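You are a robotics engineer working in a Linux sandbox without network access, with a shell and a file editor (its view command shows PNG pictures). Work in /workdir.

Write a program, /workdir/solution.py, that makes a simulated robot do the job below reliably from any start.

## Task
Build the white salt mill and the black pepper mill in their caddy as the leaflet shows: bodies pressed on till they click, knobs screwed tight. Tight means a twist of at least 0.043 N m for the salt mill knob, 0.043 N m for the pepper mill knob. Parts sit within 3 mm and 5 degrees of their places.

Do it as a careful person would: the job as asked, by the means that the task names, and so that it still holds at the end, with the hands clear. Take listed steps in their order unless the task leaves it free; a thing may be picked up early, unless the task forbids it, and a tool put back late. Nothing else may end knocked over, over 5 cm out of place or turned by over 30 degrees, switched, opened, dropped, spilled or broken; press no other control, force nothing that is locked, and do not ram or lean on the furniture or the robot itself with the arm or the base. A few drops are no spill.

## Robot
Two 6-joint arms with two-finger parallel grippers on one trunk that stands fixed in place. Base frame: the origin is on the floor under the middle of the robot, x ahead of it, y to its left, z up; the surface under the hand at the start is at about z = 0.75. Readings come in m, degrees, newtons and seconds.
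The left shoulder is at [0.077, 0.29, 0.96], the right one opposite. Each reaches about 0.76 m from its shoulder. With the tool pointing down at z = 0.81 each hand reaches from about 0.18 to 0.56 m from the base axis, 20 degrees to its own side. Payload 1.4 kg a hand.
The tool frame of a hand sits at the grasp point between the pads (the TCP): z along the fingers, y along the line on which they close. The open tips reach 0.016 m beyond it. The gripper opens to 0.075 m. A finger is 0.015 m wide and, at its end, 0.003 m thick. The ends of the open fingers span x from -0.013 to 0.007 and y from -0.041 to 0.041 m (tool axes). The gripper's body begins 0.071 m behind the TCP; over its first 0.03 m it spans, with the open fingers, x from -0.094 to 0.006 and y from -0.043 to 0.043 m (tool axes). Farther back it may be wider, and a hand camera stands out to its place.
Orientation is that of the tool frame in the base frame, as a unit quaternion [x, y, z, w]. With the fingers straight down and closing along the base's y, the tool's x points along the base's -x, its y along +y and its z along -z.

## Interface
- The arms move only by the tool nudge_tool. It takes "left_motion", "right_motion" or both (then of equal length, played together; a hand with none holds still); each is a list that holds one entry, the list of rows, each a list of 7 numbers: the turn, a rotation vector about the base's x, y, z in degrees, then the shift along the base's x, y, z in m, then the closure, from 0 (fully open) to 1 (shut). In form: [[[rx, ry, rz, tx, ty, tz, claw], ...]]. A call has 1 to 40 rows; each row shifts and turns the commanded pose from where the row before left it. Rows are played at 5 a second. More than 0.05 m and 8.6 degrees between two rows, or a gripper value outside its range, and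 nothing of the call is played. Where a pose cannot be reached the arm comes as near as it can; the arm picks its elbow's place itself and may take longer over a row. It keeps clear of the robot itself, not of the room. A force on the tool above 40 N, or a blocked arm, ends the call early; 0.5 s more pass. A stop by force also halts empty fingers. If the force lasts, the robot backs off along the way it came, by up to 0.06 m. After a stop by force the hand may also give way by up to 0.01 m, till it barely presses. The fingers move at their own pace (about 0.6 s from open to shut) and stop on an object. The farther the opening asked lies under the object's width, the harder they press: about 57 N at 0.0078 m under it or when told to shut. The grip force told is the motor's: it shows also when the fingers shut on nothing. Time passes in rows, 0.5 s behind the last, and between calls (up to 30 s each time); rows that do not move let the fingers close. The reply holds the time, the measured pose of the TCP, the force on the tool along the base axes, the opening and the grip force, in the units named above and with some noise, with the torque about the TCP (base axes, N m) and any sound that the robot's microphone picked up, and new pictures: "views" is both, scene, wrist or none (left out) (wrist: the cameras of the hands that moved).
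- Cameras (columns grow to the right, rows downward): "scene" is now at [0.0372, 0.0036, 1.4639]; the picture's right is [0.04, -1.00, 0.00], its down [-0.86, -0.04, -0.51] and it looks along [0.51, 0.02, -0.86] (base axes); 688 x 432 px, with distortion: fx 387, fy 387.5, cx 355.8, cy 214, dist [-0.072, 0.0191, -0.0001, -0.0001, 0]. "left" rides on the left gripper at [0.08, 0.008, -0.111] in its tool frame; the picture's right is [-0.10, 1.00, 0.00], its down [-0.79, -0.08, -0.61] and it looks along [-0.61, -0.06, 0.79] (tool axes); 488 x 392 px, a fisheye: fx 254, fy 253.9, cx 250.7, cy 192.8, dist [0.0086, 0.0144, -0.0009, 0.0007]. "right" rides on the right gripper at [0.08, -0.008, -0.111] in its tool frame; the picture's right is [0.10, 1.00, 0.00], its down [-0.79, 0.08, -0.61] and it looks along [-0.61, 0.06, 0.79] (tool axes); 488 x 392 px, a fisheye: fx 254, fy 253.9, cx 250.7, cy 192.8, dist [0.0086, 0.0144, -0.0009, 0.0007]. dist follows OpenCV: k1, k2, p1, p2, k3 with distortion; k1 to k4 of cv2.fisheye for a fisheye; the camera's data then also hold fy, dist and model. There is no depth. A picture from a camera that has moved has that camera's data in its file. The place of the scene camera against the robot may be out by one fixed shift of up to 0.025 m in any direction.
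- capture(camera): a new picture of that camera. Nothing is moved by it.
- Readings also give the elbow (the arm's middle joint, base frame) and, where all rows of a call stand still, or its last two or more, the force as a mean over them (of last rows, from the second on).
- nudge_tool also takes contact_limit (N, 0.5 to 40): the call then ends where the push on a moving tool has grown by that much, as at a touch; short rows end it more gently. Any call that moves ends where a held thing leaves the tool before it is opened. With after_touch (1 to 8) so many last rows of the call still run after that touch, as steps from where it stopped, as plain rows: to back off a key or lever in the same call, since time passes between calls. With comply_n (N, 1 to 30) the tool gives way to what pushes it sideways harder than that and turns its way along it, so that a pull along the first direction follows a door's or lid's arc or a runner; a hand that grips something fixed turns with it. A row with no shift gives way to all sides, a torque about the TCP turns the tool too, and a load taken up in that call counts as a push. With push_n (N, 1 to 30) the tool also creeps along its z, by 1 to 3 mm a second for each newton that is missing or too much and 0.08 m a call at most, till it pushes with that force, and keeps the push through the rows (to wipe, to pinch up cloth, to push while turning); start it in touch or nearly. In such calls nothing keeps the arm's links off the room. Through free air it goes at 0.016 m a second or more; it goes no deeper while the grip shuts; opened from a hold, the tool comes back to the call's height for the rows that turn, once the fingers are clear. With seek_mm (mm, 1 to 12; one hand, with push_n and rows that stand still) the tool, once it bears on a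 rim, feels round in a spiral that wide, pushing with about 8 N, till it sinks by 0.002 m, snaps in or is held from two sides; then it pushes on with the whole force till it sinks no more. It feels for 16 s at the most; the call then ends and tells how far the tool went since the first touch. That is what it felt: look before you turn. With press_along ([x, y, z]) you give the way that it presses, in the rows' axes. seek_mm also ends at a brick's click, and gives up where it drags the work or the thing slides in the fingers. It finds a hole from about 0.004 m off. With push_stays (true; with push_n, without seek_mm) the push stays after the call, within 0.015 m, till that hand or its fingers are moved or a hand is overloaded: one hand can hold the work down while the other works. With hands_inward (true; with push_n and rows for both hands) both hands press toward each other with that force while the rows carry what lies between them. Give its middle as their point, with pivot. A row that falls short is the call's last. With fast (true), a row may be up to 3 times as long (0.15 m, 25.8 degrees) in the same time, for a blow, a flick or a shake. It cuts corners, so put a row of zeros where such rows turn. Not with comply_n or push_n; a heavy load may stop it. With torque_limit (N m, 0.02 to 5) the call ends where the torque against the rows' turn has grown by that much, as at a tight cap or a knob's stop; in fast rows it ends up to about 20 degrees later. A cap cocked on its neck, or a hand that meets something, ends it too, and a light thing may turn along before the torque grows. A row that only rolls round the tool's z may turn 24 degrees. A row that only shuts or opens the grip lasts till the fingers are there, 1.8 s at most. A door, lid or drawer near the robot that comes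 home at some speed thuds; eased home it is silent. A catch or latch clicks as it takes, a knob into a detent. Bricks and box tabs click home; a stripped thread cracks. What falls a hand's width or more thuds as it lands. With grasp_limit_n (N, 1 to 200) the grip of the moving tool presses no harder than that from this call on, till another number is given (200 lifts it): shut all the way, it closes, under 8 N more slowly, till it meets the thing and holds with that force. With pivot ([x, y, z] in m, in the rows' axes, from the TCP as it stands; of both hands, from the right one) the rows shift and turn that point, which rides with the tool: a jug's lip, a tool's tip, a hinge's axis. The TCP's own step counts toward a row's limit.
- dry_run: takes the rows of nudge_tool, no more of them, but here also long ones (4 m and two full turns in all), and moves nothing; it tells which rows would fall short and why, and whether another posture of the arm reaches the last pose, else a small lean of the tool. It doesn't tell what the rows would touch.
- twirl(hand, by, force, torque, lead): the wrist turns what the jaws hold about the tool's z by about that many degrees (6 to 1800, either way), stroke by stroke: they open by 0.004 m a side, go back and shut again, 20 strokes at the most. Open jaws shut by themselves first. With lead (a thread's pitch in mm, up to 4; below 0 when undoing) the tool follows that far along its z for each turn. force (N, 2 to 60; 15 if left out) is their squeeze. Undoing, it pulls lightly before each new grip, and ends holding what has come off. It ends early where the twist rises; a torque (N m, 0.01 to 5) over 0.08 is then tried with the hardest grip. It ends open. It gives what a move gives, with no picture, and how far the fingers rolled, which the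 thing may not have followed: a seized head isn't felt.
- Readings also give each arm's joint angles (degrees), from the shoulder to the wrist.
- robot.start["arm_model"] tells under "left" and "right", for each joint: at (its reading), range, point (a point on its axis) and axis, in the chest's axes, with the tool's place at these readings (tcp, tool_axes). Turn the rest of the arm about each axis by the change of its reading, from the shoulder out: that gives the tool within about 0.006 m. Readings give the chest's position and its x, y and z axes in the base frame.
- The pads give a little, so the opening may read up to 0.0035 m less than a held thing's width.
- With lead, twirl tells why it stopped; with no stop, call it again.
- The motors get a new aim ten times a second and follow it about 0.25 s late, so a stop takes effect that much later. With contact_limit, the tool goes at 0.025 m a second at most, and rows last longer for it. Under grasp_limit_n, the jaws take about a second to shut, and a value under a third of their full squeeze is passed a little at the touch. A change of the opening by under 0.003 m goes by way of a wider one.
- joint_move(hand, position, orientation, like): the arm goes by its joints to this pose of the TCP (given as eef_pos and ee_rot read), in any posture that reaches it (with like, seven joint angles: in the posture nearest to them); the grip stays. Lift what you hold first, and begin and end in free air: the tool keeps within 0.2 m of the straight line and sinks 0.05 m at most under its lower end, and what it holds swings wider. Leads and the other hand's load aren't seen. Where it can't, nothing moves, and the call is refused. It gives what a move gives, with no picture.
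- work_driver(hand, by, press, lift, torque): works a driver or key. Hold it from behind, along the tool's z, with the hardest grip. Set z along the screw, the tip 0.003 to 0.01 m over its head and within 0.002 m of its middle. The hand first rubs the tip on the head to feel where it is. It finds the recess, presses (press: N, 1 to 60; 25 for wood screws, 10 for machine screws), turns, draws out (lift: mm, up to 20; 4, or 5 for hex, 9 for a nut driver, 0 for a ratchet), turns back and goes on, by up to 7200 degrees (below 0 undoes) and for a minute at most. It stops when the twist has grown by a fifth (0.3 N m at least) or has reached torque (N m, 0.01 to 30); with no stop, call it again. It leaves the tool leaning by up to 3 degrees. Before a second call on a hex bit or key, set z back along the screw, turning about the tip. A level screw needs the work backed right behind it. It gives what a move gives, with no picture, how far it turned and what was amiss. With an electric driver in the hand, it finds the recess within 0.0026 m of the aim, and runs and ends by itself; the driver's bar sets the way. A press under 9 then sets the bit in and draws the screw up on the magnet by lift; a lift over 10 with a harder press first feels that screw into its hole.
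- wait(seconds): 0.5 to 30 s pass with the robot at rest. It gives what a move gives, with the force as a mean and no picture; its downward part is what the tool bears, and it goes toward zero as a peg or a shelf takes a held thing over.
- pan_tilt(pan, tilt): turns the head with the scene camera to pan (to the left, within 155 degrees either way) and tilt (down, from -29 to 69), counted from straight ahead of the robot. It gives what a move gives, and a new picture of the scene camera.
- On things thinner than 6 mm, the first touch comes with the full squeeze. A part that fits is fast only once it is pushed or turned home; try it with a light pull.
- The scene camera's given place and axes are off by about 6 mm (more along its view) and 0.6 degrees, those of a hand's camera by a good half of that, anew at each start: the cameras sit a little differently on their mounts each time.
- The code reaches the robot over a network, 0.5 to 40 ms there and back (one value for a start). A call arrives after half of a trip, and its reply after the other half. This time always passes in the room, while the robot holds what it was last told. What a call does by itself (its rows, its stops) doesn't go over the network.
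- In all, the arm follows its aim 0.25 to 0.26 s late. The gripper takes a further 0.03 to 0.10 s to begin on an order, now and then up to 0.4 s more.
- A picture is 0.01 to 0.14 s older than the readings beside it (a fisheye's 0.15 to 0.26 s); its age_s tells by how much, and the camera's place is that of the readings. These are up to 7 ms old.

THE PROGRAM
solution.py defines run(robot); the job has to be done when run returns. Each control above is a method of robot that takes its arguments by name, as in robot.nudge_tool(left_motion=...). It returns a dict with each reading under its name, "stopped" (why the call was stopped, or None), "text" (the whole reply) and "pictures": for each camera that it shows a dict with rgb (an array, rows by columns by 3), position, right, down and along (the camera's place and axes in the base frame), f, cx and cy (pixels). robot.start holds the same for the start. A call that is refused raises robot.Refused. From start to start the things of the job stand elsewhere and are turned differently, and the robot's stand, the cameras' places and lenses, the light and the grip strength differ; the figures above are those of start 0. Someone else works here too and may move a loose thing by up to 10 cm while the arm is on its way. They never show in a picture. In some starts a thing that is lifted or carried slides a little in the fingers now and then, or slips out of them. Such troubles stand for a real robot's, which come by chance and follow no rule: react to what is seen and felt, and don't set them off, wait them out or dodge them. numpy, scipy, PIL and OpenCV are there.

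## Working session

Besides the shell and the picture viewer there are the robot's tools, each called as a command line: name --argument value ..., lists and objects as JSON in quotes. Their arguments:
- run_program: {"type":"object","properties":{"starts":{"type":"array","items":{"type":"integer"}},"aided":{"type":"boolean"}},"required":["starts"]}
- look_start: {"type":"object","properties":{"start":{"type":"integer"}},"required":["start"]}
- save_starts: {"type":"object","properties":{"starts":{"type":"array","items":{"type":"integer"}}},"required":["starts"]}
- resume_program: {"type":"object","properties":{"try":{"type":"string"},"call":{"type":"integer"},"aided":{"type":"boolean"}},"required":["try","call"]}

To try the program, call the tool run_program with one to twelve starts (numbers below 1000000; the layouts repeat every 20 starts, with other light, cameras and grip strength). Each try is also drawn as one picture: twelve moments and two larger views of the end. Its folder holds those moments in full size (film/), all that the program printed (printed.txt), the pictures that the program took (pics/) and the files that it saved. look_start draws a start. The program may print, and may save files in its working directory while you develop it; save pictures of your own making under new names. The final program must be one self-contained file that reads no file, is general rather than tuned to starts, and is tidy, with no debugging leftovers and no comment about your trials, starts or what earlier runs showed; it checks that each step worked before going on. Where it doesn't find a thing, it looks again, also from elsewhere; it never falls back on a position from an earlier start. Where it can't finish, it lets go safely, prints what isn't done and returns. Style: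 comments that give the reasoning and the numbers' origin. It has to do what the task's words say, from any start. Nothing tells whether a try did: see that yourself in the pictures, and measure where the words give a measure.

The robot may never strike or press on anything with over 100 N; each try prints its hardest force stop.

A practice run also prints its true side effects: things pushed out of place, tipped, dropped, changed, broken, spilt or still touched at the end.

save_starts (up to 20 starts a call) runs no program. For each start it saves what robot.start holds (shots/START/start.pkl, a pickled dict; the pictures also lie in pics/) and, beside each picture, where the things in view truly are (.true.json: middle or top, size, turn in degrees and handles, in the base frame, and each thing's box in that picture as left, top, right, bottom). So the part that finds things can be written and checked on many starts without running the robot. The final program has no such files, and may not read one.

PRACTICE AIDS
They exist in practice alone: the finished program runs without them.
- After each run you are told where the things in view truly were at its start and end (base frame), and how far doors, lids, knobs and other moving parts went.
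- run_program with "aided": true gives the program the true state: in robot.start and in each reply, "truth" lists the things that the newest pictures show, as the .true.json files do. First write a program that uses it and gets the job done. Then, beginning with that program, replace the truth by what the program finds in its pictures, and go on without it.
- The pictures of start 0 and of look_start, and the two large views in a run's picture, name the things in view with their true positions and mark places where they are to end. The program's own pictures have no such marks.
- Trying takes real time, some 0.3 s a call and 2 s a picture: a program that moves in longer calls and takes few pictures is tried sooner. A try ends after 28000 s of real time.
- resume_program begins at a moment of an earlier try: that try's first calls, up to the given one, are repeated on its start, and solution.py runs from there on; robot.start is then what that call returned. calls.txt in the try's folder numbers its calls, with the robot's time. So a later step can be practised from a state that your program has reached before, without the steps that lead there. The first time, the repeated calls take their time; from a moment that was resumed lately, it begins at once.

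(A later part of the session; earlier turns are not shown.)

```bash
cd /workdir && cat src/p2_shapes.py src/p3_view.py
```

```text
# ---------------------------------------------------------------- shapes

ANGLES = np.linspace(0, 2 * np.pi, 128, endpoint=False)
OUTWARD = np.c_[np.cos(ANGLES), np.sin(ANGLES), 0 * ANGLES]
ROUND = np.cross(UP, OUTWARD)


def circle(radius, z, centre=(0, 0), hole=False):
    """Rows of edge points: place, direction along the edge, direction out of the material."""
    return np.c_[OUTWARD * radius + [*centre, z], ROUND, -OUTWARD if hole else OUTWARD]


def line(a, b, out):
    n = max(2, int(np.linalg.norm(b - a) / MM))
    return np.c_[a + (b - a) * ((np.arange(n) + 0.5) / n)[:, None], np.tile(np.r_[unit(b - a), out], (n, 1))]


class Turned:
    """A turned part, from (radius, height) points in mm: smooth walls, sharp rims and its bore."""

    def __init__(self, walls, rims=(), holes=(), bore=((0, 0),)):
        self.walls = []
        for wall in walls:
            wall = np.array(wall) * MM
            along = np.r_[0, np.cumsum(np.linalg.norm(np.diff(wall, axis=0), axis=1))]
            curve = PchipInterpolator(along, wall)
            s = np.linspace(0, along[-1], max(3, int(along[-1] / (0.7 * MM))))
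            self.walls.append(np.c_[curve(s), unit(curve(s, 1))[:, ::-1] * [1, -1]])
        self.profile, self.bore = np.vstack(self.walls)[:, :2], np.array(bore) * MM
        self.radius, self.height = self.profile.max(axis=0)
        self.rims = [circle(r * MM, z * MM) for r, z in rims] + [circle(r * MM, z * MM, hole=True) for r, z in holes]
        self.cloud = np.unique(np.vstack(self.pieces()), axis=0)

    def pieces(self, least=0.0):
        """Convex slices about 11 mm thick, none thinner than the radius least."""
        cuts = [wall[np.linspace(0, len(wall) - 1, len(wall) // 16 + 2).astype(int), :2] for wall in self.walls]
        return [np.vstack([OUTWARD[::8] * max(r, least) + UP * z for r, z in pair])
                for wall in cuts for pair in zip(wall, wall[1:])]

    def radius_at(self, z):
        return np.interp(z, self.profile[:, 1], self.profile[:, 0])

    def inside(self, X, skin=0.2 * MM):
        r, z = np.hypot(X[..., 0], X[..., 1]), X[..., 2]
        bore = np.interp(z, self.bore[:, 1], self.bore[:, 0])
        return (z > skin) & (z < self.height - skin) & (r < self.radius_at(z) - skin) & (r > bore + skin)

    def edges(self, eye):
        """The rims, and the points where the line of sight from eye grazes a wall."""
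        rows = list(self.rims)
        far, bearing = np.hypot(eye[0], eye[1]) + 1e-9, np.arctan2(eye[1], eye[0])
        for wall in self.walls:
            graze = wall[:, 0] - wall[:, 3] * (eye[2] - wall[:, 1]) / np.maximum(wall[:, 2], 1e-3)
            seen = np.abs(graze) < far
            spread = np.arccos(graze[seen] / far)
            gap = far * np.cos(ANGLES - bearing)[:, None] - graze
            j, i = np.nonzero(gap[:, :-1] * gap[:, 1:] < 0)
            share = (gap[j, i] / (gap[j, i] - gap[j, i + 1]))[:, None]
            w = np.vstack([wall[seen], wall[seen], wall[i] * (1 - share) + wall[i + 1] * share])
            a = np.r_[bearing + spread, bearing - spread, ANGLES[j]]
            out = np.c_[np.cos(a), np.sin(a), 0 * a]
            X, normal = out * w[:, :1] + UP * w[:, 1:2], out * w[:, 2:3] + UP * w[:, 3:4]
            rows.append(np.c_[X, unit(np.cross(normal, eye - X)), normal])
        return np.vstack(rows)


class Slab:
    """A block with round wells that stands on low pads, in mm."""

    def __init__(self, size, pads=0, wells=(), well_radius=0, well_depth=0):
        self.half, self.height = np.array(size[:2]) * MM / 2, size[2] * MM
        self.radius = np.hypot(*self.half)
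        self.wells = np.reshape(wells, (-1, 2)) * MM
        self.well_radius, self.floor = well_radius * MM, self.height - well_depth * MM
        corners = [np.r_[self.half * k, 0] for k in ((1, 1), (-1, 1), (-1, -1), (1, -1))]
        low, top, rows = UP * pads * MM, UP * self.height, []
        self.cloud = np.array([corner + z for corner in corners for z in (low, top)])
        for a, b in zip(corners, corners[1:] + corners[:1]):
            rows += [line(a + low, b + low, unit(a + b)), line(a + top, b + top, unit(a + b)), line(a + low, a + top, unit(a))]
        self.rows = np.vstack(rows + [circle(self.well_radius, self.height, w, hole=True) for w in self.wells])

    def pieces(self, least=0.0):
        return [self.cloud]

    def inside(self, X, skin=0.2 * MM):
        solid = (np.abs(X[..., :2]) < self.half - skin).all(-1) & (X[..., 2] > skin) & (X[..., 2] < self.height - skin)
        for well in self.wells:
            solid &= (np.linalg.norm(X[..., :2] - well, axis=-1) > self.well_radius + skin) | (X[..., 2] < self.floor)
        return solid

    def edges(self, eye):
        return self.rows


# The kit's sizes, as its outlines in the hands' pictures give them.
SHAPES = {
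    "foot": Turned([[(26.1, 1), (26.1, 11.9)], [(19, 11.9), (19, 16.3), (18, 19)]],
                   [(26.1, 1), (26.1, 11.9), (18, 19), (8.1, 14)], [(14.9, 19), (4.9, 14)], [(0, 13.3), (14.9, 13.4)]),
    "ring": Turned([[(13.9, 0), (13.9, 3.8)], [(18.5, 3.8), (18.5, 13.9)]],
                   [(13.9, 0), (18.5, 3.8), (18.5, 13.9)], [(11.6, 13.9)], [(11.6, 0)]),
    "knob": Turned([[(9.5, 0), (9.9, 4), (9.9, 10), (8.7, 14), (8.2, 14.9)], [(8.2, 14.9), (1, 17.2)]],
                   [(9.5, 0), (8.2, 14.9)]),
    "spring": Turned([[(6.15, 0), (6.15, 15.4)]], [(6.15, 0), (6.15, 15.4)]),
    "head": Turned([[(13.6, 0), (13.6, 6)], [(23.4, 7.8), (23.6, 9), (24, 15), (23.15, 22), (20.2, 28.2)],
                    [(20.2, 28.2), (14, 32), (8, 34)]], [(13.6, 0), (23.4, 7.8), (20.2, 28.2)]),
    "body": Turned([[(26, 0), (26, 10), (25, 18), (22.65, 27), (21.1, 36), (20.2, 50), (21, 63), (23.1, 76), (23.1, 88)]],
                   [(26, 0), (23.1, 88)], [(14.65, 88)], [(14.65, 0)]),
    "shaft": Turned([[(3.6, 0), (3.6, 10)], [(11.2, 10.1), (6.6, 23.8)], [(2.95, 23.8), (2.95, 122)], [(2.3, 122), (2.3, 133.7)]],
                    [(11.2, 10.1), (6.6, 23.8), (2.3, 133.7)]),
    "caddy": Slab((168, 83.6, 17.8), 1.8, [(-43, 4), (43, 4)], 27.7, 7.4),
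    "holder": Slab((110, 48, 11.1)),
}

# For each part, in the leaflet's order, in mm: the height of its lower end over the foot's when
# it is home, and when it is first lined up (all from the ring on pass the shaft's tip); the
# height of the fingertips on it; and its width there. Then the grip's force in N.
Part = namedtuple("Part", "seat high grip width force")
PARTS = {kind: Part(*np.array(sizes[:4]) * MM, sizes[4]) for kind, sizes in {
    "foot": (0, 35, 6.5, 52, 30), "shaft": (4.6, 45, 58, 5, 60), "ring": (15.5, 152, 6.5, 37, 30),
    "spring": (28.6, 154, 5, 12.5, 15), "body": (12, 152, 66, 46, 50), "head": (94.3, 158, 8.5, 48, 40),
    "knob": (128.5, 158, 4.5, 19.5, 25)}.items()}
TIP = PARTS["shaft"].seat + SHAPES["shaft"].height

# A finger's outline as its own camera sees it, from the back edge round the tip to the outer
# edge: tool x, distance outward from the pad, tool z, in mm.
FINGER = np.array([(-32.3, 0, -21.6), (-6.5, 0, 14.1), (5.5, 0, 14.7), (6.8, 2.2, 13.6), (7.5, 6.6, -14.3),
                   (9.6, 20.6, -53.8)]) * MM
FINGER_ROOT = np.array([(-60, 0, -62), (10, 0, -66), (10, 23, -64), (10, 23, -72), (-60, 23, -72)]) * MM


def finger_points(outline, opening, side):
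    return (outline + [0, opening / 2, 0]) * [1, side, 1]


class Fingers:
    """The edges of both fingers in the tool frame."""

    def __init__(self, opening):
        rows = []
        for side in (-1, 1):
            corners = finger_points(FINGER, opening, side)
            rows += [line(a, b, unit(a + b - 2 * corners.mean(axis=0))) for a, b in zip(corners, corners[1:])]
        self.rows = np.vstack(rows)

    def edges(self, eye):
        return self.rows


def box(x0, x1, y0, y1, z0, z1, gap):
    """Points about gap apart on the faces of a box given in mm."""
    X = np.stack(np.meshgrid(*(np.linspace(a, b, int((b - a) / gap) + 2)
                               for a, b in ((x0, x1), (y0, y1), (z0, z1)))), axis=-1).reshape(-1, 3)
    return X[((X == X.min(axis=0)) | (X == X.max(axis=0))).any(axis=1)] * MM


def hand_pieces(opening):
    """The hand as convex sets of points in the tool frame: fingers, body, motor and camera."""
    slices = [box(np.interp(-z, (-15, 74), (-7, -70)), 8, 0, np.interp(-z, (-15, 14, 54, 74), (3, 7, 21, 23)), z, z, 11)
              for z in (15, 9, 2, -6, -14, -24, -34, -44, -54, -64, -74)]
    fingers = [finger_points(np.vstack(pair), opening, side) for pair in zip(slices, slices[1:]) for side in (-1, 1)]
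    return fingers + [box(-94, 8, -43, 43, -101, -71, 13), box(-74, -14, -30, 30, -205, -110, 22),
                      box(66, 96, -22, 22, -135, -102, 16), box(10, 66, -8, 8, -150, -120, 20)]


@lru_cache(64)
def hand_cloud(opening):
    return np.unique(np.vstack(hand_pieces(opening)), axis=0)

# ---------------------------------------------------------------- what is believed

class Belief:
    """A Kalman filter's state: small corrections to every uncertain quantity, and their covariance."""

    def __init__(self):
        self.x, self.P = np.zeros(0), np.zeros((0, 0))

    def add(self, spread):
        n = len(spread)
        self.x, self.P = np.pad(self.x, (0, n)), np.pad(self.P, (0, n))
        block = slice(len(self.x) - n, len(self.x))
        self.forget(block, spread)
        return block

    def forget(self, block, spread):
        self.x[block] = self.P[block, :] = self.P[:, block] = 0
        self.loosen(block, spread)

    def loosen(self, block, spread):
        self.P[block, block] += np.diag(np.square(spread))

    def confirm(self, A):
        """A measurement A @ state, with unit noise, came out as expected."""
        AP = A @ self.P
        self.P -= AP.T @ np.linalg.solve(AP @ A.T + np.eye(len(A)), AP)

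    def fade(self, block, kept, spread):
        self.x[block] *= kept
        self.P[block, :] *= kept
        self.P[:, block] *= kept
        self.loosen(block, spread * np.sqrt(1 - kept ** 2))


def spread(shift, tilt):
    """Standard deviations of a pose, from mm and degrees (one number or three of each)."""
    return np.r_[np.ones(3) * shift * MM, np.ones(3) * tilt * DEG]


class Frame:
    """An uncertain pose that rides on a parent frame, or on the room where that is None."""

    def __init__(self, belief, parent=None, p=np.zeros(3), R=np.eye(3), doubt=np.zeros(6)):
        self.belief, self.block = belief, belief.add(doubt)
        self.parent, self.p, self.R = parent, np.array(p, float), R

    def attach(self, parent, p, R, doubt):
        self.parent, self.p, self.R = parent, np.array(p, float), R
        self.belief.forget(self.block, doubt)

    def local(self):
        x = self.belief.x[self.block]
        return self.p + x[:3], turn(x[3:]) @ self.R

    def pose(self):
        p, R = self.local()
        if self.parent is None:
            return p, R
        origin, axes = self.parent.pose()
        return origin + axes @ p, axes @ R

    def twists(self):
        """The frame's shift and turn about the room's origin for a unit of each state."""
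        if self.parent is None:
            G, axes = np.zeros((6, len(self.belief.x))), np.eye(3)
        else:
            G, axes = self.parent.twists(), self.parent.pose()[1]
        G[:, self.block] = np.block([[axes, skew(self.pose()[0]) @ axes], [0 * axes, axes]])
        return G


class Thing(Frame):
    def __init__(self, belief, kind, mill=None):
        super().__init__(belief)
        self.kind, self.mill, self.shape = kind, mill, SHAPES.get(kind)
        self.name = f"{mill} {kind}" if mill else kind
        self.found = self.home = False
        # The glossy black parts mirror the table at their edges, and so look this much smaller.
        self.gloss = 0.22 * (mill == "pepper" and kind in ("body", "head", "knob"))

    def attach(self, parent, p, R, doubt):
        super().attach(parent, p, R, doubt)
        self.found = True

    def carriers(self):
        """This thing, and the things that it stands on."""
        return [self, *self.parent.carriers()] if isinstance(self.parent, Thing) else [self]

    def known(self):
        return all(t.found for t in self.carriers())

    def pieces(self, least=0.0):
        return [placed(X, *self.pose()) for X in self.shape.pieces(least)]


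# ---------------------------------------------------------------- pictures

class View:
    """A picture with its lens; the camera's pose is a Frame, so it follows the belief."""

    def __init__(self, picture, camera):
        self.camera, self.fisheye = camera, picture["model"] == "fisheye"
        self.K = np.array([[picture["f"], 0, picture["cx"]], [0, picture["fy"], picture["cy"]], [0, 0, 1.0]])
        self.dist = np.array(picture["dist"], float)
        self.rgb = picture["rgb"]
        self.image = cv2.GaussianBlur(self.rgb.astype(np.float32), (0, 0), 0.6)
        self.height, self.width = self.rgb.shape[:2]
        self.free = np.pad(np.ones((self.height - 8, self.width - 8), np.uint8), 4)
        if self.fisheye:
            v, u = np.ogrid[:self.height, :self.width]
            self.free[np.hypot(u - self.K[0, 2], v - self.K[1, 2]) > 1.06 * self.K[0, 0]] = 0
        self.responses = {}
        self.refresh()

    def refresh(self):
        self.p, self.R = self.camera.pose()

    def project(self, X):
        c, k = (np.reshape(X, (-1, 3)) - self.p) @ self.R, self.dist
        if self.fisheye:
            r = np.hypot(c[:, 0], c[:, 1]) + 1e-12
            angle = np.arctan2(r, c[:, 2])
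            scale = angle * np.polyval([*k[::-1], 1], np.minimum(angle, 1.4) ** 2) / r
            x, y = c[:, 0] * scale, c[:, 1] * scale
        else:
            x, y = c[:, :2].T / np.maximum(c[:, 2], 0.01)
            r2 = np.minimum(x * x + y * y, 2.5)
            scale = np.polyval([k[4], k[1], k[0], 1], r2)
            x, y = (x * scale + 2 * k[2] * x * y + k[3] * (r2 + 2 * x * x),
                    y * scale + 2 * k[3] * x * y + k[2] * (r2 + 2 * y * y))
        return np.c_[self.K[0, 0] * x + self.K[0, 2], self.K[1, 1] * y + self.K[1, 2]]

    def rays(self, uv):
        undistort = cv2.fisheye.undistortPoints if self.fisheye else cv2.undistortPoints
        xy = undistort(np.array(uv, float).reshape(-1, 1, 2), self.K, self.dist).reshape(-1, 2)
        return unit(np.c_[xy, np.ones(len(xy))] @ self.R.T)

    def on_plane(self, uv, z):
        d = self.rays(uv)
        return self.p + d * ((z - self.p[2]) / np.minimum(d[:, 2], -1e-3))[:, None]

    def flow(self, X):
        """Pixels moved for a unit twist of the points: an array points x 2 x 6."""
        uv = self.project(X)
        g = np.stack([self.project(X + step) - uv for step in np.eye(3) * 1e-5], axis=2) * 1e5
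        return np.concatenate([g, np.cross(X[:, None], g)], axis=2)

    def at(self, image, uv):
        u = np.clip(uv[..., 0] + 0.5, 0, self.width - 1).astype(int)
        return image[np.clip(uv[..., 1] + 0.5, 0, self.height - 1).astype(int), u]

    def sample(self, uv):
        uv = uv.astype(np.float32)
        return cv2.remap(self.image, uv[..., 0], uv[..., 1], cv2.INTER_CUBIC, borderMode=cv2.BORDER_REPLICATE)

    def cover(self, X, margin):
        """Mark the outline of the points X, and margin pixels round it, as not to be used."""
        hull = cv2.convexHull(np.clip(self.project(X), -4000, 4000).round().astype(np.int32))
        cv2.fillConvexPoly(self.free, hull, 0)
        cv2.polylines(self.free, [hull], True, 0, 2 * margin + 1)

    def response(self, slack):
        """For eight directions, how clearly an edge runs that way within slack pixels."""
        if slack not in self.responses:
            gx, gy = (cv2.Sobel(self.image, -1, k, 1 - k, scale=1 / 8) for k in (1, 0))
            xx, xy, yy = ((a * b).sum(axis=2) for a, b in ((gx, gx), (gx, gy), (gy, gy)))
            disc = cv2.getStructuringElement(cv2.MORPH_ELLIPSE, (2 * slack + 1,) * 2)
            maps, faint = [], 3 + 0.045 * self.image.mean(axis=2)
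            for a in np.arange(8) * np.pi / 8:
                c, s = float(np.cos(a)), float(np.sin(a))
                share = (xx * c * c + 2 * xy * c * s + yy * s * s) / (xx + yy + faint ** 2)
                maps.append(cv2.GaussianBlur(cv2.dilate(share * share * self.free, disc), (0, 0), 0.3 + slack / 2))
            self.responses[slack] = np.stack(maps)
        return self.responses[slack]

    def edge_score(self, uv, normals, slack):
        """The response at outline points; points that can't be seen get a middling value."""
        u = np.clip(uv[..., 0] + 0.5, 0, self.width - 1).astype(np.int32)
        v = np.clip(uv[..., 1] + 0.5, 0, self.height - 1).astype(np.int32)
        way = np.round(np.arctan2(normals[:, 1], normals[:, 0]) * 8 / np.pi).astype(int) % 8
        return np.where(self.free[v, u], self.response(slack)[way, v, u], 0.2)

    def steps(self, uv, normals, reach):
        """Offset along the normals to the most likely colour step, and that step's strength."""
        s = np.arange(-np.ceil(2 * reach) - 3, np.ceil(2 * reach) + 4) / 2
        colours = self.sample(uv[:, None] + s[:, None] * normals[:, None])
        slope = np.linalg.norm(colours[:, 2:] - colours[:, :-2], axis=2)
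        s, middle = s[2:-2], slope[:, 1:-1]
        peak = (middle >= slope[:, :-2]) & (middle > slope[:, 2:])
        merit = peak * np.sqrt(middle) * np.exp(-0.5 * (s / (0.8 * reach)) ** 2)
        i, j = np.arange(len(uv)), merit.argmax(axis=1)
        a, b, c = slope[i, j], slope[i, j + 1], slope[i, j + 2]
        strength = b * peak[i, j] / (4 + 0.08 * colours[i, j + 2].mean(axis=1))
        return s[j] + 0.25 * np.clip((a - c) / np.minimum(a - 2 * b + c, -1e-6), -1, 1), strength


def hidden(X, eye, solids):
    """Which points lie behind one of the solids, given as (shape, place, axes)."""
    out = np.zeros(len(X), bool)
    far = np.linalg.norm(eye - X, axis=1)
    way = (eye - X) / far[:, None]
    for shape, p, R in solids:
        x, e = (X - p) @ R, way @ R
        a = e[:, 0] ** 2 + e[:, 1] ** 2 + 1e-12
        b = (x[:, 0] * e[:, 0] + x[:, 1] * e[:, 1]) / a
        half = np.sqrt(np.maximum(b * b - (x[:, 0] ** 2 + x[:, 1] ** 2 - shape.radius ** 2) / a, 0))
        ends = np.sort(np.c_[-x[:, 2], shape.height - x[:, 2]] / (e[:, 2:] + 1e-9), axis=1)
        first = np.maximum(np.maximum(-b - half, ends[:, 0]), 0.5 * MM)
        last = np.minimum(np.minimum(half - b, ends[:, 1]), far)
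        k = np.nonzero((last > first) & ~out)[0]
        if len(k):
            s = first[k, None] + (last - first)[k, None] * np.linspace(0, 1, 28) ** 1.5
            out[k] = shape.inside(x[k, None] + s[..., None] * e[k, None]).any(axis=1)
    return out


def outline(view, shape, p, R, solids, gap=2.0):
    """The visible edge points of a shape, about gap pixels apart: in its own frame, and their
    outward normals in the picture."""
    rows = shape.edges((view.p - p) @ R)
    X = rows[:, :3] @ R.T + p
    uv = view.project(X)
    k = np.nonzero(view.at(view.free, uv))[0]
    cell = np.floor(uv[k] / gap).astype(int)
    k = k[np.unique(cell[:, 0] * 4096 + cell[:, 1], return_index=True)[1]]
    if len(k):
        k = k[~hidden(X[k], view.p, solids)]
    along, out = (view.project(X[k] + rows[k, i:i + 3] @ R.T * 1e-5) - uv[k] for i in (3, 6))
    normals = unit(along[:, ::-1] * [-1, 1])
    return rows[k, :3], normals * np.where((normals * out).sum(axis=1) < 0, -1, 1)[:, None]


class Trace:
    """One thing's outline in one picture, and what it tells about their relative pose."""

    # What the edges can't tell, in pixels: a shift common to all of them, and a swelling by
    # blur and shadow.
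    SCATTER, COMMON = 0.6, np.array([0.15, 0.15, 0.3])

    def __init__(self, view, thing, solids):
        self.view, self.thing = view, thing
        self.points, self.normals = outline(view, thing.shape, *thing.pose(), solids)
        self.support = 0.0

    def linearise(self):
        p, R = self.thing.pose()
        X = self.points @ R.T + p
        self.uv, self.flow = self.view.project(X), self.view.flow(X)
        self.G = self.thing.twists() - self.view.camera.twists()
        self.J = np.einsum("ni,nij->nj", self.normals, self.flow)

    def doubt(self):
        """How many pixels the outline may lie from where it is expected."""
        C = self.G @ self.thing.belief.P @ self.G.T
        return np.sqrt(np.einsum("nij,jk,nik->n", self.flow, C, self.flow).mean())

    def measure(self, reach):
        self.reach = reach
        self.offsets, strength = self.view.steps(self.uv, self.normals, reach)
        self.offsets += self.thing.gloss
        self.clear = np.minimum(strength, 1) ** 2
        self.swell = 0.0

    def equations(self, change):
        """Rows A, y with A @ (change of the state) = y up to unit noise; stray edges count less."""
        miss = self.offsets - self.J @ (self.G @ change) - self.swell
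        self.support = np.mean(np.sqrt(self.clear) * np.exp(-0.5 * (miss / 0.7) ** 2))
        scatter = self.SCATTER * max(1.0, self.reach / 2)
        weight = np.sqrt(self.clear / (1 + (miss / (0.3 * self.reach)) ** 2) ** 1.5) / scatter
        rows = np.c_[self.normals, np.ones(len(miss)), self.J, self.offsets] * weight[:, None]
        prior = np.pad(np.diag(1 / self.COMMON), ((0, 7), (0, 7)))
        T = np.linalg.qr(np.vstack([rows, prior]), mode="r")
        self.swell = np.linalg.solve(T[:3, :3], T[:3, 9] - T[:3, 3:9] @ (self.G @ change))[2]
        return T[3:9, 3:9] @ self.G, T[3:9, 9]


def search(belief, view, traces, rng, count=2500):
    """Move the state to where the outlines lie best on the picture's edges, by trying many
    draws from its uncertainty and then, ever more finely, round the best of them."""
    G = np.vstack([t.G for t in traces])
    values, vectors = np.linalg.eigh(G @ belief.P @ G.T)
    kept = values > 1e-12
    to_state = belief.P @ G.T @ vectors[:, kept] / np.sqrt(values[kept])
    thin = max(1, sum(len(t.uv) for t in traces) // 250)
    uv, normals = (np.vstack([getattr(t, name)[::thin] for t in traces]) for name in ("uv", "normals"))
    moves = np.vstack([t.flow[::thin].reshape(-1, 6) @ t.G @ to_state for t in traces])
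    _, sizes, modes = np.linalg.svd(moves / np.sqrt(len(uv)), full_matrices=False)
    modes, sizes = modes[sizes > 0.5], sizes[sizes > 0.5]
    moves = (moves @ modes.T).T.astype(np.float32)
    best, stride = np.zeros((1, len(sizes))), np.full(len(sizes), 1.3)
    for slack in (5, 3, 2, 1):
        if slack > 1 and sizes.max(initial=0) < 1.5 * slack:
            continue
        draws = best[rng.integers(len(best), size=count)] + stride * rng.standard_normal((count, len(sizes)))
        draws = np.vstack([best, draws])
        places = uv.astype(np.float32) + (draws.astype(np.float32) @ moves).reshape(len(draws), -1, 2)
        merit = view.edge_score(places, normals, slack).mean(axis=1) - 0.002 * (draws ** 2).sum(axis=1)
        best, stride = draws[np.argsort(-merit)[:12]], np.minimum(0.6 * slack / sizes, 0.5)
        count = 700
    belief.x += to_state @ modes.T @ best[0]
    view.refresh()


def settle(belief, view, traces, prior, reaches):
    """Gauss-Newton steps of the state toward the edges, from the prior state; returns the
    covariance that would follow."""
    for reach in reaches:
        for trace in traces:
            trace.linearise()
            trace.measure(reach)
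        change = np.zeros_like(prior)
        for _ in range(4):
            A, y = (np.concatenate(part) for part in zip(*(t.equations(change) for t in traces)))
            AP = A @ belief.P
            gain = np.linalg.solve(AP @ A.T + np.eye(len(y)), AP).T
            change = prior - belief.x + gain @ (y + A @ (belief.x - prior))
        belief.x += change
        view.refresh()
    P = belief.P - gain @ AP
    return (P + P.T) / 2
```

```bash
cd /workdir && cat src/p4_arm.py src/p5_world.py
```

```text
# ---------------------------------------------------------------- an arm

class Arm:
    """One arm: where its tool truly is, given the readings, and how to bring it somewhere.

    The readings come from the motors. The true pose differs by an offset of each joint, a sag
    in proportion to its load, its play, and the seat of the arm's base; all are states of the
    belief, learnt from the hand's pictures. "drift" takes up the rest near the present posture.
    """

    # As the readings show: how far each joint trails its aim by friction (the shoulder the more,
    # the more it bears), how far it hangs, how exactly it comes to rest (it slips in jumps),
    # and its stiffness in N m a radian.
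    FRICTION = np.array([0.2, 0.35, 0.4, 0.56, 0.42, 0.4]) * DEG
    BY_LOAD, HANG = np.array([0, 0.07, 0, 0, 0, 0]) * DEG, np.array([0, 0.15, 0, 0.1, 0.05, 0]) * DEG
    SCATTER = np.array([0.1, 0.17, 0.25, 0.17, 0.13, 0.13]) * DEG
    STIFFNESS = np.array([80, 80, 80, 10, 10, 10])
    DRIFT = np.array([0.07, 0.08, 0.1, 0.12, 0.12, 0.12]) * DEG

    def __init__(self, belief, name, reply):
        self.belief, self.name, self.side = belief, name, SIDE[name]
        self.base = Frame(belief, None, shoulder(self.side), np.eye(3), spread(10, np.array([0.3, 1.0, 0.2])))
        self.offset = belief.add(np.full(6, 2.0 * DEG))
        self.sag = belief.add(np.array([0, 0.2, 0.2, 0.8, 0.8, 0.3]) * DEG)
        self.play = belief.add(np.array([0.25, 0.05, 0.05, 0.1, 0.15, 0.15]) * DEG)
        self.drift = belief.add(self.DRIFT)
        # The camera's given place, and the given doubt of it.
        self.camera = Frame(belief, self, [0.0804, 0.008 * self.side, -0.1113],
                            rz((90 + 5.6 * self.side) * DEG) @ rx(-37.74 * DEG), spread(3, 0.3))
        self.fingers = Thing(belief, "fingers")
        self.fingers.attach(self, np.zeros(3), np.eye(3), np.zeros(6))
        self.q, self.flank, self.closure, self.held = None, np.zeros(6), 0.0, None
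        self.resting = self.steadying = False
        self.trail, self.run, self.meant = np.zeros((2, 6)), np.zeros(6), np.zeros(6)
        self.read(reply)
        self.aim = self.read_pose

    def read(self, reply):
        """Take the readings: the joint angles are given to 0.1 degrees, the TCP more finely."""
        angles = np.array(reply[self.name + "_joint angles"])[[0, 1, 3, 4, 5, 6]]
        q = (angles - [0, 0, 90, 90, 90, 0]) * [-self.side, 1, 1, 1, self.side, self.side] * DEG
        self.read_pose = (np.array(reply[self.name + "_eef_pos"]),
                          Rotation.from_quat(reply[self.name + "_ee_rot"]).as_matrix())
        p, R, points, axes = forward(self.side, q)
        weights = 0.06 * DEG / spread(0.1, 0.05)
        J = np.c_[np.cross(axes, p - points), axes].T * weights[:, None]
        miss = np.r_[self.read_pose[0] - p, turn_vector(self.read_pose[1] @ R.T)] * weights
        q += np.linalg.solve(J.T @ J + np.eye(6), J.T @ miss)
        if self.q is not None:
            moved = q - self.q
            self.flank = np.clip(self.flank + moved / (0.3 * DEG) * (np.abs(moved) > 0.08 * DEG), -1, 1)
            self.belief.fade(self.drift, np.exp(-np.linalg.norm(moved) / 0.35 - 0.01), self.DRIFT)
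        self.q, self.loads = q, weight_torques(*forward(self.side, q))
        self.opening = reply[self.name + "_grip_width"]
        self.force = np.array(reply.get(self.name + "_mean force", reply[self.name + "_force"]))
        self.moment = np.array(reply[self.name + "_moment"])

    def bent(self, loads, flank):
        x = self.belief.x
        return x[self.offset] + x[self.sag] * loads + x[self.play] * flank + x[self.drift]

    def posture(self):
        return self.q + self.bent(self.loads, self.flank)

    def chain(self, posture=None):
        p, R, points, axes = forward(self.side, self.posture() if posture is None else posture)
        origin, seat = self.base.pose()
        root = shoulder(self.side)
        return origin + seat @ (p - root), seat @ R, origin + (points - root) @ seat.T, axes @ seat.T

    def pose(self):
        return self.chain()[:2]

    def twists(self):
        _, _, points, axes = self.chain()
        J, G = np.c_[np.cross(points, axes), axes].T, self.base.twists()
        G[:, self.offset] = G[:, self.drift] = J
        G[:, self.sag], G[:, self.play] = J * self.loads, J * self.flank
        return G

    def posture_for(self, p, R):
        """The true joint angles for a true pose, or for arrays of poses."""
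        origin, seat = self.base.pose()
        return inverse(self.side, (p - origin) @ seat + shoulder(self.side), seat.T @ R)

    def leeway(self, posture):
        """Both the true joints and their readings must keep off the stops."""
        return np.minimum(leeway(posture), leeway(posture - self.bent(self.loads, self.flank)))

    def reading_for(self, posture):
        loads = weight_torques(*forward(self.side, posture))
        q = posture - self.bent(loads, self.flank)
        # A joint that turns back first crosses its play.
        return posture - self.bent(loads, np.clip(self.flank + (q - self.q) / (0.6 * DEG), -1, 1))

    def line(self, p, R, step=0.02):
        """Postures along the straight way from here to a pose, as far as the arm reaches."""
        p0, R0 = self.pose()
        swing = turn_vector(R @ R0.T)
        n = int(max(np.linalg.norm(p - p0) / step, np.linalg.norm(swing) / (6 * DEG))) + 1
        # The last steps are shorter, so that the arm doesn't overshoot.
        shares = np.r_[1:n, n - 0.4, n - 0.13, n] / n if step > 0.006 else np.r_[1:n + 1] / n
        path = np.array([self.posture_for(p0 + (p - p0) * k, turn(swing * k) @ R0) for k in shares])
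        return path[np.cumsum(self.leeway(path) < min(-3 * DEG, self.leeway(self.posture()))) == 0]

    def arc(self, point):
        """How a point of the tool frame moves for a radian of the shoulder."""
        origin, axes, points, hinges = self.chain()
        return np.cross(hinges[1], origin + axes @ point - points[1])

    def trimmed(self, p, R, point, weights):
        """The posture nearest to a pose that a small move can be trusted to reach, or None if
        staying is as good. Each joint that moves adds its scatter, so few are moved. The miss
        (shift and turn) is taken at a point of the tool frame and multiplied by weights."""
        origin, axes, points, hinges = self.chain()
        J = weights @ np.c_[np.cross(hinges, origin + axes @ point - points), hinges].T
        miss = weights @ np.r_[p - origin + (R - axes) @ point, turn_vector(R @ axes.T)]
        best, least = None, miss @ miss
        for moved in list(product((0, 1), repeat=6))[1:]:
            step = np.linalg.solve((J * moved).T @ (J * moved) + np.eye(6) / (8 * DEG) ** 2, (J * moved).T @ miss)
            cost = np.sum((J @ step - miss) ** 2) + np.sum((J * moved * self.SCATTER) ** 2)
            if cost < least and self.leeway(self.posture() + step) > -3 * DEG:
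                best, least = self.posture() + step, cost
        return best

    def friction(self):
        return self.FRICTION + self.BY_LOAD * np.abs(self.loads)

    def rows(self, path, push=0.0, point=np.zeros(3)):
        """Rows for nudge_tool through postures. Each moving joint is aimed beyond its waypoint
        by its friction; a joint that has nowhere to go is aimed where it stands. For a downward
        push (N, one value or one for each posture) at a point of the tool frame, each joint is
        aimed farther by what it yields, so that the soft wrist doesn't turn it sideways."""
        rows, last, run = [], self.q, np.zeros(6)
        for posture, force in zip(path, np.broadcast_to(push, len(path))):
            q = self.reading_for(posture)
            moving = np.abs(q - last) > 0.07 * DEG
            step = moving * (q - last)
            run, last = step + run * (run * step >= 0), last + step
            p, R, points, axes = forward(self.side, q)
            friction = self.FRICTION + self.BY_LOAD * np.abs(weight_torques(p, R, points, axes))
            give = -force * np.cross(axes, p + R @ point - points)[:, 2] / self.STIFFNESS
            trail = self.trail[(run > 0).astype(int), range(6)]
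            way = np.where(run != 0, np.sign(run), np.clip(give / (0.3 * DEG), -1, 1))
            rows += self.aim_at(q + way * (friction + trail) - self.HANG + give)
            self.run, self.meant = run, q
        return rows

    def learn_trail(self):
        """After a move through free air: note how far the joints that ran stopped short."""
        k = np.nonzero(np.abs(self.run) > 1.5 * DEG)[0]
        short = np.sign(self.run) * np.clip(self.meant - self.q, -0.6 * DEG, 0.6 * DEG)
        self.trail[(self.run[k] > 0).astype(int), k] += 0.4 * short[k]
        self.trail = np.clip(self.trail, -0.6 * self.FRICTION, 1.2 * self.FRICTION)

    def aim_at(self, q):
        """Rows that bring the aim to these joint angles. The robot takes shifts to 0.1 mm, so
        they are rounded here, or the aim would wander unnoticed."""
        start, goal = inverse(self.side, *self.aim), np.clip(q, LOWEST + 0.3 * DEG, HIGHEST - 0.3 * DEG)
        start = self.q if np.isnan(start).any() else start
        for n in range(1 + int(np.abs(goal - start).max() / (12 * DEG)), 200):
            steps, (p, R) = [], self.aim
            for k in range(1, n + 1):
                place, axes = forward(self.side, start + (goal - start) * k / n)[:2]
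                steps.append(np.r_[(turn_vector(axes @ R.T) / DEG).round(2), (place - p).round(4)])
                p, R = p + steps[-1][3:], turn(steps[-1][:3] * DEG) @ R
            if (np.linalg.norm(np.reshape(steps, (-1, 2, 3)), axis=2) < [8.4, 0.048]).all():
                break
        self.aim = p, R
        return [[*map(float, step), self.closure] for step in steps]

    def lag(self):
        """How far the joints are from their aim, beyond what friction explains."""
        return np.nan_to_num(np.max(np.abs(inverse(self.side, *self.aim) - self.q) - self.friction()))

    def open_to(self, width):
        self.closure = float(np.clip(1 - width / 0.075, 0, 1))

    def ease(self):
        """Rows that take the strain off the joints, so that they neither creep nor spring."""
        return self.rows([self.posture()])

    def still(self, count):
        return [[0.0] * 6 + [self.closure]] * count

    def pieces(self, posture=None, opening=None):
        """The whole arm as convex sets of points in the room; its links are about 0.09 m thick."""
        p, R, points, _ = self.chain(posture)
        middles = np.vstack([np.linspace(a, b, 4, endpoint=False) for a, b in zip(points[1:4], points[2:5])] + [points[4]])
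        balls = middles[:, None] + 0.047 * unit(box(-1, 1, -1, 1, -1, 1, 1))
        return [placed(X, p, R) for X in hand_pieces(opening or self.opening)] + [np.vstack(pair) for pair in zip(balls, balls[1:])]

    def mask(self, view):
        """Leave the hand's own fingers, carriage and body out of its picture."""
        p, R = self.pose()
        for side in (-1, 1):
            corners = np.vstack([FINGER, FINGER_ROOT])
            view.cover(finger_points(corners, self.opening, side) @ R.T + p, 3)
        for y0, y1, x, z in ((-0.07, 0.07, 0.007, -0.069), (-0.04, 0.023, 0.009, -0.064)):
            ys = np.linspace(y0, y1, 9) if x < 0.01 else (np.linspace(y0, y1, 9) + self.opening / 2) * self.side
            view.cover(np.array([(x, y, depth) for y in ys for depth in (z, -0.16)]) @ R.T + p, 3)


# ---------------------------------------------------------------- the robot and what it knows

class World:
    """The robot's calls, and the belief about arms, cameras and things that follows from them."""

    def __init__(self, robot):
        self.robot, self.reply, self.heard = robot, robot.start, ""
        self.rng = np.random.default_rng(0)
        self.belief = Belief()
        self.arms = {name: Arm(self.belief, name, robot.start) for name in SIDE}
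        self.things, self.clutter = [], np.zeros(Room.CELLS, np.float32)

    def call(self, tool, **arguments):
        self.reply = reply = getattr(self.robot, tool)(**arguments)
        for arm in self.arms.values():
            arm.read(reply)
        self.heard += " ".join(line for line in reply["text"].split("\n") if line.startswith("heard"))
        return reply

    def play(self, arm, rows, **options):
        """Play rows; true if all of them were played."""
        for first in range(0, len(rows), 40):
            extra = options if first + 40 >= len(rows) else {k: v for k, v in options.items() if k != "views"}
            reply = self.call("nudge_tool", **{arm.name + "_motion": [rows[first:first + 40]]}, **extra)
            if reply["stopped"] or "out of reach" in reply["text"]:
                arm.aim = arm.read_pose
                return False
        return True

    def solids(self):
        return [(t.shape, *t.pose()) for t in self.things if t.known]

    def take_in(self, view, things, solids):
        """Fit the things' outlines to a picture and learn from those that fit; returns how well
        each thing in view fits, from 0 to 1."""
        def traced():
            traces = [Trace(view, t, solids()) for t in things]
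            traces = [t for t in traces if len(t.points) >= 10]
            for trace in traces:
                trace.linearise()
            return traces

        prior, traces = self.belief.x.copy(), traced()
        if traces and max(t.doubt() for t in traces) > 2:
            search(self.belief, view, traces, self.rng)
            traces = traced()
        if not traces:
            return {}
        settle(self.belief, view, traces, prior, (4, 2.5))
        traces = traced()
        if not traces:
            return {}
        P = settle(self.belief, view, traces, prior, (2, 1.5))
        good = [t for t in traces if t.support > 0.3]
        if not good:
            self.belief.x = prior
        else:
            self.belief.P = P if len(good) == len(traces) else settle(self.belief, view, good, prior, (1.5,))
        view.refresh()
        return {t.thing: t.support for t in traces}

    def other(self, arm):
        return next(a for a in self.arms.values() if a is not arm)

    def see(self, arm):
        """Learn from the hand's picture in the last reply."""
        self.view = view = View(self.reply["pictures"][arm.name], arm.camera)
        if arm.opening > 0.06 and not arm.held:
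            arm.fingers.shape = Fingers(arm.opening)
            self.take_in(view, [arm.fingers], list)
            view.responses.clear()
        arm.mask(view)
        if not self.other(arm).resting:
            for X in self.other(arm).pieces():
                view.cover(X, 1)
        return self.take_in(view, [t for t in self.things if t.known], self.solids)
```

```bash
cd /workdir && cat src/p6_plan.py src/p7_hands.py
```

```text
# ---------------------------------------------------------------- keeping clear

REST = np.array([0.2, 0.33, 1.0])  # the left hand's resting place, out of the head's view


class Room:
    """A height map of all that stands on the table, swollen by several margins."""

    CELL, CORNER, CELLS = 2 * MM, np.array([-0.1, -0.9]), (550, 900)
    MARGINS = np.array([0, 4, 8, 14, 22, 32]) * MM

    def __init__(self, clutter, things, pieces=()):
        self.map = clutter.copy()
        for X in pieces:
            self.raise_to(X)
        for thing in things:
            p, R = thing.pose()
            if isinstance(thing.shape, Slab):
                self.raise_to(thing.shape.rows[:, :3] @ R.T + p)
                continue
            for z in np.linspace(0, thing.shape.height, int(thing.shape.height / 0.006) + 2):
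                # A thin rod counts as thicker, so that it can't slip between the hand's points.
                self.raise_to((OUTWARD[::8] * max(thing.shape.radius_at(z), 0.006) + UP * z) @ R.T + p)
        discs = (cv2.getStructuringElement(cv2.MORPH_ELLIPSE, (2 * round(m / self.CELL) + 1,) * 2) for m in self.MARGINS)
        self.levels = np.stack([cv2.dilate(self.map, disc) for disc in discs], axis=-1)

    @classmethod
    def cell(cls, X):
        return np.clip((X[..., :2] - cls.CORNER) / cls.CELL + 0.5, 0, np.subtract(cls.CELLS, 1)).astype(np.int32)

    def raise_to(self, X):
        cells = self.cell(X)
        low, high = cells.min(axis=0), cells.max(axis=0) + 1
        inside = cv2.fillConvexPoly(np.zeros(high - low, np.uint8), cv2.convexHull((cells - low)[:, ::-1].copy()), 1)
        patch = self.map[low[0]:high[0], low[1]:high[1]]
        np.maximum(patch, inside * np.float32(X[:, 2].max()), out=patch)

    def clearance(self, X):
        """The least gap of each set of points (the last axis but one) to any thing."""
        cells = self.cell(X)
        above = (X[..., 2:].astype(np.float32) - self.levels[cells[..., 0], cells[..., 1]]).min(axis=-2)
        return np.minimum(above, self.MARGINS).max(axis=-1)


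def robot_gap(arm, X):
    """The gap of sets of points to the trunk and to the other hand at its resting place."""
    x, y = X[..., 0], X[..., 1] * arm.side
    return np.minimum(np.hypot(x, y) - 0.13, np.hypot(x - REST[0] + 0.02, y + REST[1]) - 0.12).min(axis=-1)


def link_cloud(points):
    """Points under the wrist and the forearm, which are about 0.09 m thick."""
    middles = np.vstack([np.linspace(points[2], points[3], 6), points[4:5]])
    return (middles[:, None] + 0.045 * np.vstack([OUTWARD[::16] * 0.8 - UP * 0.6, -UP])).reshape(-1, 3)


def route(arm, goal, room):
    """Postures from here to the goal posture, by way of one or two raised ones, spaced by how
    near they pass to anything; None if no way is clear."""
    cloud = hand_cloud(round(max(arm.opening, 0.075 * (1 - arm.closure)), 3))
    if arm.held:
        cloud = np.vstack([cloud, placed(arm.held.shape.cloud(), *arm.held.local())])

    def survey(postures):
        chains = [arm.chain(q) for q in postures]
        X = np.array([np.vstack([placed(cloud, p, R), link_cloud(points)]) for p, R, points, _ in chains])
        return X, np.min([room.clearance(X), robot_gap(arm, X), X[..., 2].min(axis=1) - TABLE], axis=0)

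    def leg(a, b):
        span = np.abs(b - a) @ [0.5, 0.45, 0.35, 0.25, 0.18, 0.12]
        gaps = survey(np.linspace(a, b, int(span / 0.025) + 2))[1]
        return span * (1 + 12 * np.mean((1 - gaps / 0.032) ** 2)) + 100 * (gaps.min() < least)

    def raised(q):
        """Postures above q with the same pitch of the hand, as far as the wrist allows."""
        tucks = np.array([(25, -25), (5, -5), (0, -25), (-15, 20)]) * DEG
        choices = [q[1:3] + share * (tuck - q[1:3]) for tuck in tucks for share in (0.3, 0.6, 1)]
        choices += [q[1:3] + np.array(step) * DEG for step in ((-7, 0), (-15, 0), (-8, -12), (-18, -18), (-28, 0))]
        out = np.array([[q[0], a, b, min(q[1:4].sum() - a - b, -9 * DEG), *q[4:]] for a, b in choices])
        return [q, *out[arm.leeway(out) > 2 * DEG]]

    start = arm.posture()
    least = min(0.008, survey([start, goal])[1].min() - MM)
    ups, downs = ([(leg(end, q), q) for q in raised(end)] for end in (start, goal))
    ways = sorted((c + d + np.abs(b - a) @ [0.5, 0.45, 0.35, 0.25, 0.18, 0.12], i, j)
                  for i, (c, a) in enumerate(ups) for j, (d, b) in enumerate(downs))
    best, corners = 100, None
    for bound, i, j in ways:
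        if bound >= best:
            break
        cost = ups[i][0] + downs[j][0] + leg(ups[i][1], downs[j][1])
        if cost < best:
            best, corners = 0.95 * cost, [start, ups[i][1], downs[j][1], goal]
    if corners is None:
        return None
    # The arm trails its rows and so cuts corners by about half a row: rows are short where it
    # is tight, and toward the end, so that the arm comes to rest without swinging.
    fine = np.vstack([np.linspace(a, b, int(np.abs(b - a).max() / DEG) + 2) for a, b in zip(corners, corners[1:])])
    X, gaps = survey(fine)
    steps = np.linalg.norm(np.diff(X[:, :len(cloud)], axis=0), axis=2).max(axis=1)
    to_go = np.cumsum(steps[::-1])[::-1]
    pace = np.minimum(np.clip(1.5 * gaps[1:], 0.012, 0.05), 0.012 + 0.5 * to_go)
    clock = np.r_[0, np.cumsum(np.maximum(steps / pace, np.abs(np.diff(fine, axis=0)).max(axis=1) / (7 * DEG)) + 1e-9)]
    ticks = np.linspace(0, clock[-1], int(clock[-1]) + 2)[1:]
    return np.stack([np.interp(ticks, clock, joint) for joint in fine.T], axis=1)


# ---------------------------------------------------------------- choosing a grip

YAWS = np.arange(48) * 7.5 * DEG
SPINS = np.array([rz(a) for a in YAWS])
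LEANS = np.arange(-35, 61, 5) * DEG
PAD = np.array([0, 0, 0.008])  # the middle of the pads' square ends, in the tool frame


def grip_on(kind, lean):
    """A part's pose in the tool frame when the fingers lean so to its axis, with their lowest
    corner at the part's grip height."""
    height = PARTS[kind].grip + 0.0065 * np.cos(lean) + 0.0068 * abs(np.sin(lean))
    axes = attitude(0, lean).T
    return PAD - height * axes[:, 2], axes


def tool_at(grip, p, R):
    """The tool's pose that gives a gripped part this pose (or these poses)."""
    axes = R @ grip[1].T
    return p - axes @ grip[0], axes


class Stand:
    """A place where the hand takes or leaves a part: its lower end is at p, turned by each of
    turns, and it goes straight through the given heights over p. The whole hand must keep off
    the room; what the part sits on or slides over (own) only concerns the hand's body."""

    def __init__(self, p, turns, rises, opening, room, own=None):
        self.p, self.turns, self.rises, self.room, self.own = p, turns, np.array(rises), room, own
        self.cloud = hand_cloud(opening)

    def costs(self, arm, grip):
        """How awkward each turn is; infinite where the hand can't reach or hasn't room."""
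        places, axes = tool_at(grip, self.p, self.turns)
        places = places + UP * self.rises[:, None, None]
        postures = arm.posture_for(places, np.broadcast_to(axes, (*places.shape, 3)))
        spare = arm.leeway(postures).min(axis=0)
        costs, k = np.full(len(axes), np.inf), np.nonzero(spare > 1.5 * DEG)[0]
        if len(k):
            X = placed(self.cloud, places[:, k], axes[k])
            body = X[0][:, self.cloud[:, 2] < -0.06]
            gap = np.min([*self.room.clearance(X), robot_gap(arm, body), body[..., 2].min(axis=-1) - TABLE - 0.004], axis=0)
            if self.own:
                gap = np.minimum(gap, 2 * self.own.clearance(body))
            cost = (2 * np.maximum(1 - spare[k] / (12 * DEG), 0) ** 2 + 3 * np.maximum(1 - gap / 0.022, 0) ** 2
                    + 0.12 * postures[0, k, 5] ** 2)
            costs[k] = np.where(gap > 0.0035, cost, np.inf)
        return costs

    def table(self, arms, kind, leans=LEANS):
        """The costs for each arm, lean and turn."""
        return np.array([[self.costs(arm, grip_on(kind, lean)) for lean in leans] for arm in arms])


def best_grip(pick, put):
    """From two tables: the least cost of one grip for both places, its arm and lean, and the
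    turns at the two places, as indices. A steep hand is stiffer and sees the fit from above."""
    costs = pick.min(axis=2) + put.min(axis=2) + 0.3 * (LEANS / (40 * DEG)) ** 2
    k = np.unravel_index(costs.argmin(), costs.shape)
    return costs[k], *k, pick[k].argmin(), put[k].argmin()


def over_span(table, count):
    """The cost of turning from each turn through the next count steps clockwise."""
    return np.max([np.roll(table, k, axis=-1) for k in range(count + 1)], axis=0)


def widest_stroke(table):
    """The lean, first turn and number of steps of the widest easy stroke in one arm's table."""
    for count in range(24, 1, -1):
        costs = over_span(table, count) + 0.3 * (LEANS[:, None] / (40 * DEG)) ** 2
        lean, first = np.unravel_index(costs.argmin(), costs.shape)
        if costs[lean, first] < 1.2 + 6 / count:
            return lean, first, count
    return 0, 0, 0


# ---------------------------------------------------------------- moving, taking and leaving

class Setback(Exception):
    """A step didn't work out as planned; the job goes on from what is then seen."""


class Hands(World):
    def room(self, without=()):
        things = [t for t in self.things if t.known and t not in without and not isinstance(t.parent, Arm)]
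        return Room(self.clutter, things, [X for arm in self.arms.values() if arm.steadying for X in arm.pieces()])

    def look(self, arm, rows=(), free=True):
        """Play rows, come to rest, and learn from the hand's picture."""
        self.play(arm, [*rows, *arm.still(2)], views="wrist")
        if free and arm.lag() > 1.2 * DEG:
            self.play(arm, arm.still(4), views="wrist")
        if free and rows:
            arm.learn_trail()
        return self.see(arm)

    def way_to(self, arm, p, R):
        """Rows that bring the hand through free air to a pose."""
        other = self.other(arm)
        if not (other.resting or other.steadying):
            self.rest(other)
        goal = arm.posture_for(p, R)
        path = route(arm, goal, self.room()) if arm.leeway(goal) > -2 * DEG else None
        if path is None:
            raise Setback(f"no clear way for the {arm.name} hand")
        arm.resting = False
        return arm.rows(path)

    def rest(self, arm):
        path = route(arm, arm.posture_for(REST * [1, arm.side, 1], DOWN), self.room())
        if path is None:
            raise Setback(f"no clear way back for the {arm.name} hand")
        self.play(arm, arm.rows(path))
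        arm.resting = True

    def rise(self, arm, by):
        p, R = arm.pose()
        return self.look(arm, arm.rows(arm.line(p + UP * by, R, step=0.011)))

    def steer(self, arm, goal, point, limits, tries=4, slant=UP):
        """Correct the tool's pose toward goal() till the miss at a point of the tool frame is
        within limits, or as small as it gets; returns that miss. A miss along slant counts as
        one in height only."""
        weights = np.diag(1 / limits)
        weights[:2, 2] = -slant[:2] / limits[:2]
        for left in range(tries, -1, -1):
            (p, R), (origin, axes) = goal(), arm.pose()
            miss = np.r_[origin - p + (axes - R) @ point, turn_vector(axes @ R.T)]
            posture = arm.trimmed(p, R, point, weights) if left and np.linalg.norm(weights @ miss) > 1.3 else None
            if posture is None:
                return miss
            self.play(arm, arm.rows([posture]) + arm.still(1))

    def surround(self, arm, thing, grip, spin, opening):
        """Bring the open fingers down round a part, with the hand turned by spin."""
        def goal(rise=0.0):
            return tool_at(grip, thing.pose()[0] + UP * rise, spin)

        arm.open_to(opening)
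        if self.look(arm, self.way_to(arm, *goal(0.045))).get(thing, 1) < 0.3:
            raise Setback(f"the {thing.name} isn't where it was")
        if self.look(arm, arm.rows(arm.line(*goal(0.005), step=0.013))).get(thing, 1) < 0.3:
            raise Setback(f"the {thing.name} isn't between the fingers")
        self.steer(arm, goal, PAD, spread(0.9, 2), 3)

    def shut(self, arm, thing, force):
        arm.open_to(0)
        self.play(arm, arm.ease() + arm.still(3), grasp_limit_n=force)
        # The pads give, so the opening reads up to 3.5 mm under the width.
        if abs(arm.opening - PARTS[thing.kind].width + 0.001) > 0.0035:
            raise Setback(f"the fingers didn't close on the {thing.name}")

    def take(self, arm, thing, grip, spin):
        """Grip a part and lift it a little."""
        part = PARTS[thing.kind]
        self.surround(arm, thing, grip, spin, part.width + 0.022)
        self.shut(arm, thing, part.force)
        # The fingers centre the part and square it to their faces.
        (p, R), (origin, axes) = thing.pose(), arm.pose()
        p, R = (p - origin) @ axes, axes.T @ R
        height = (PAD - p) @ R[:, 2]
        middle = (p + height * R[:, 2]) * [1, 0, 1]
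        R = turn_onto(R[:, 2], unit(R[:, 2] * [1, 0, 1])) @ R
        thing.attach(arm, middle - height * R[:, 2], R, spread(np.array([1.0, 0.4, 0.8]), np.array([0.5, 1.0, 0.3])))
        arm.held = thing
        self.rise(arm, 0.035)

    def upright(self, arm, p, heading):
        """The tool pose that holds the part in the hand upright on p, with the hand so turned."""
        place, axes = arm.held.local()
        R = rz(heading) @ turn_onto(DOWN @ axes[:, 2], UP) @ DOWN
        return p - R @ place, R

    def press(self, arm, force):
        """Push the held part down where it stands, and ease off again."""
        posture, point = arm.posture(), arm.held.local()[0]
        self.play(arm, arm.rows([posture] * 4, force * np.array([0.4, 0.8, 1, 1]), point))

    def let_go(self, arm, gap=0.012):
        rows = arm.ease() + arm.still(1)
        arm.open_to(arm.opening + gap)
        self.play(arm, rows + arm.still(2))
        arm.held = None
```

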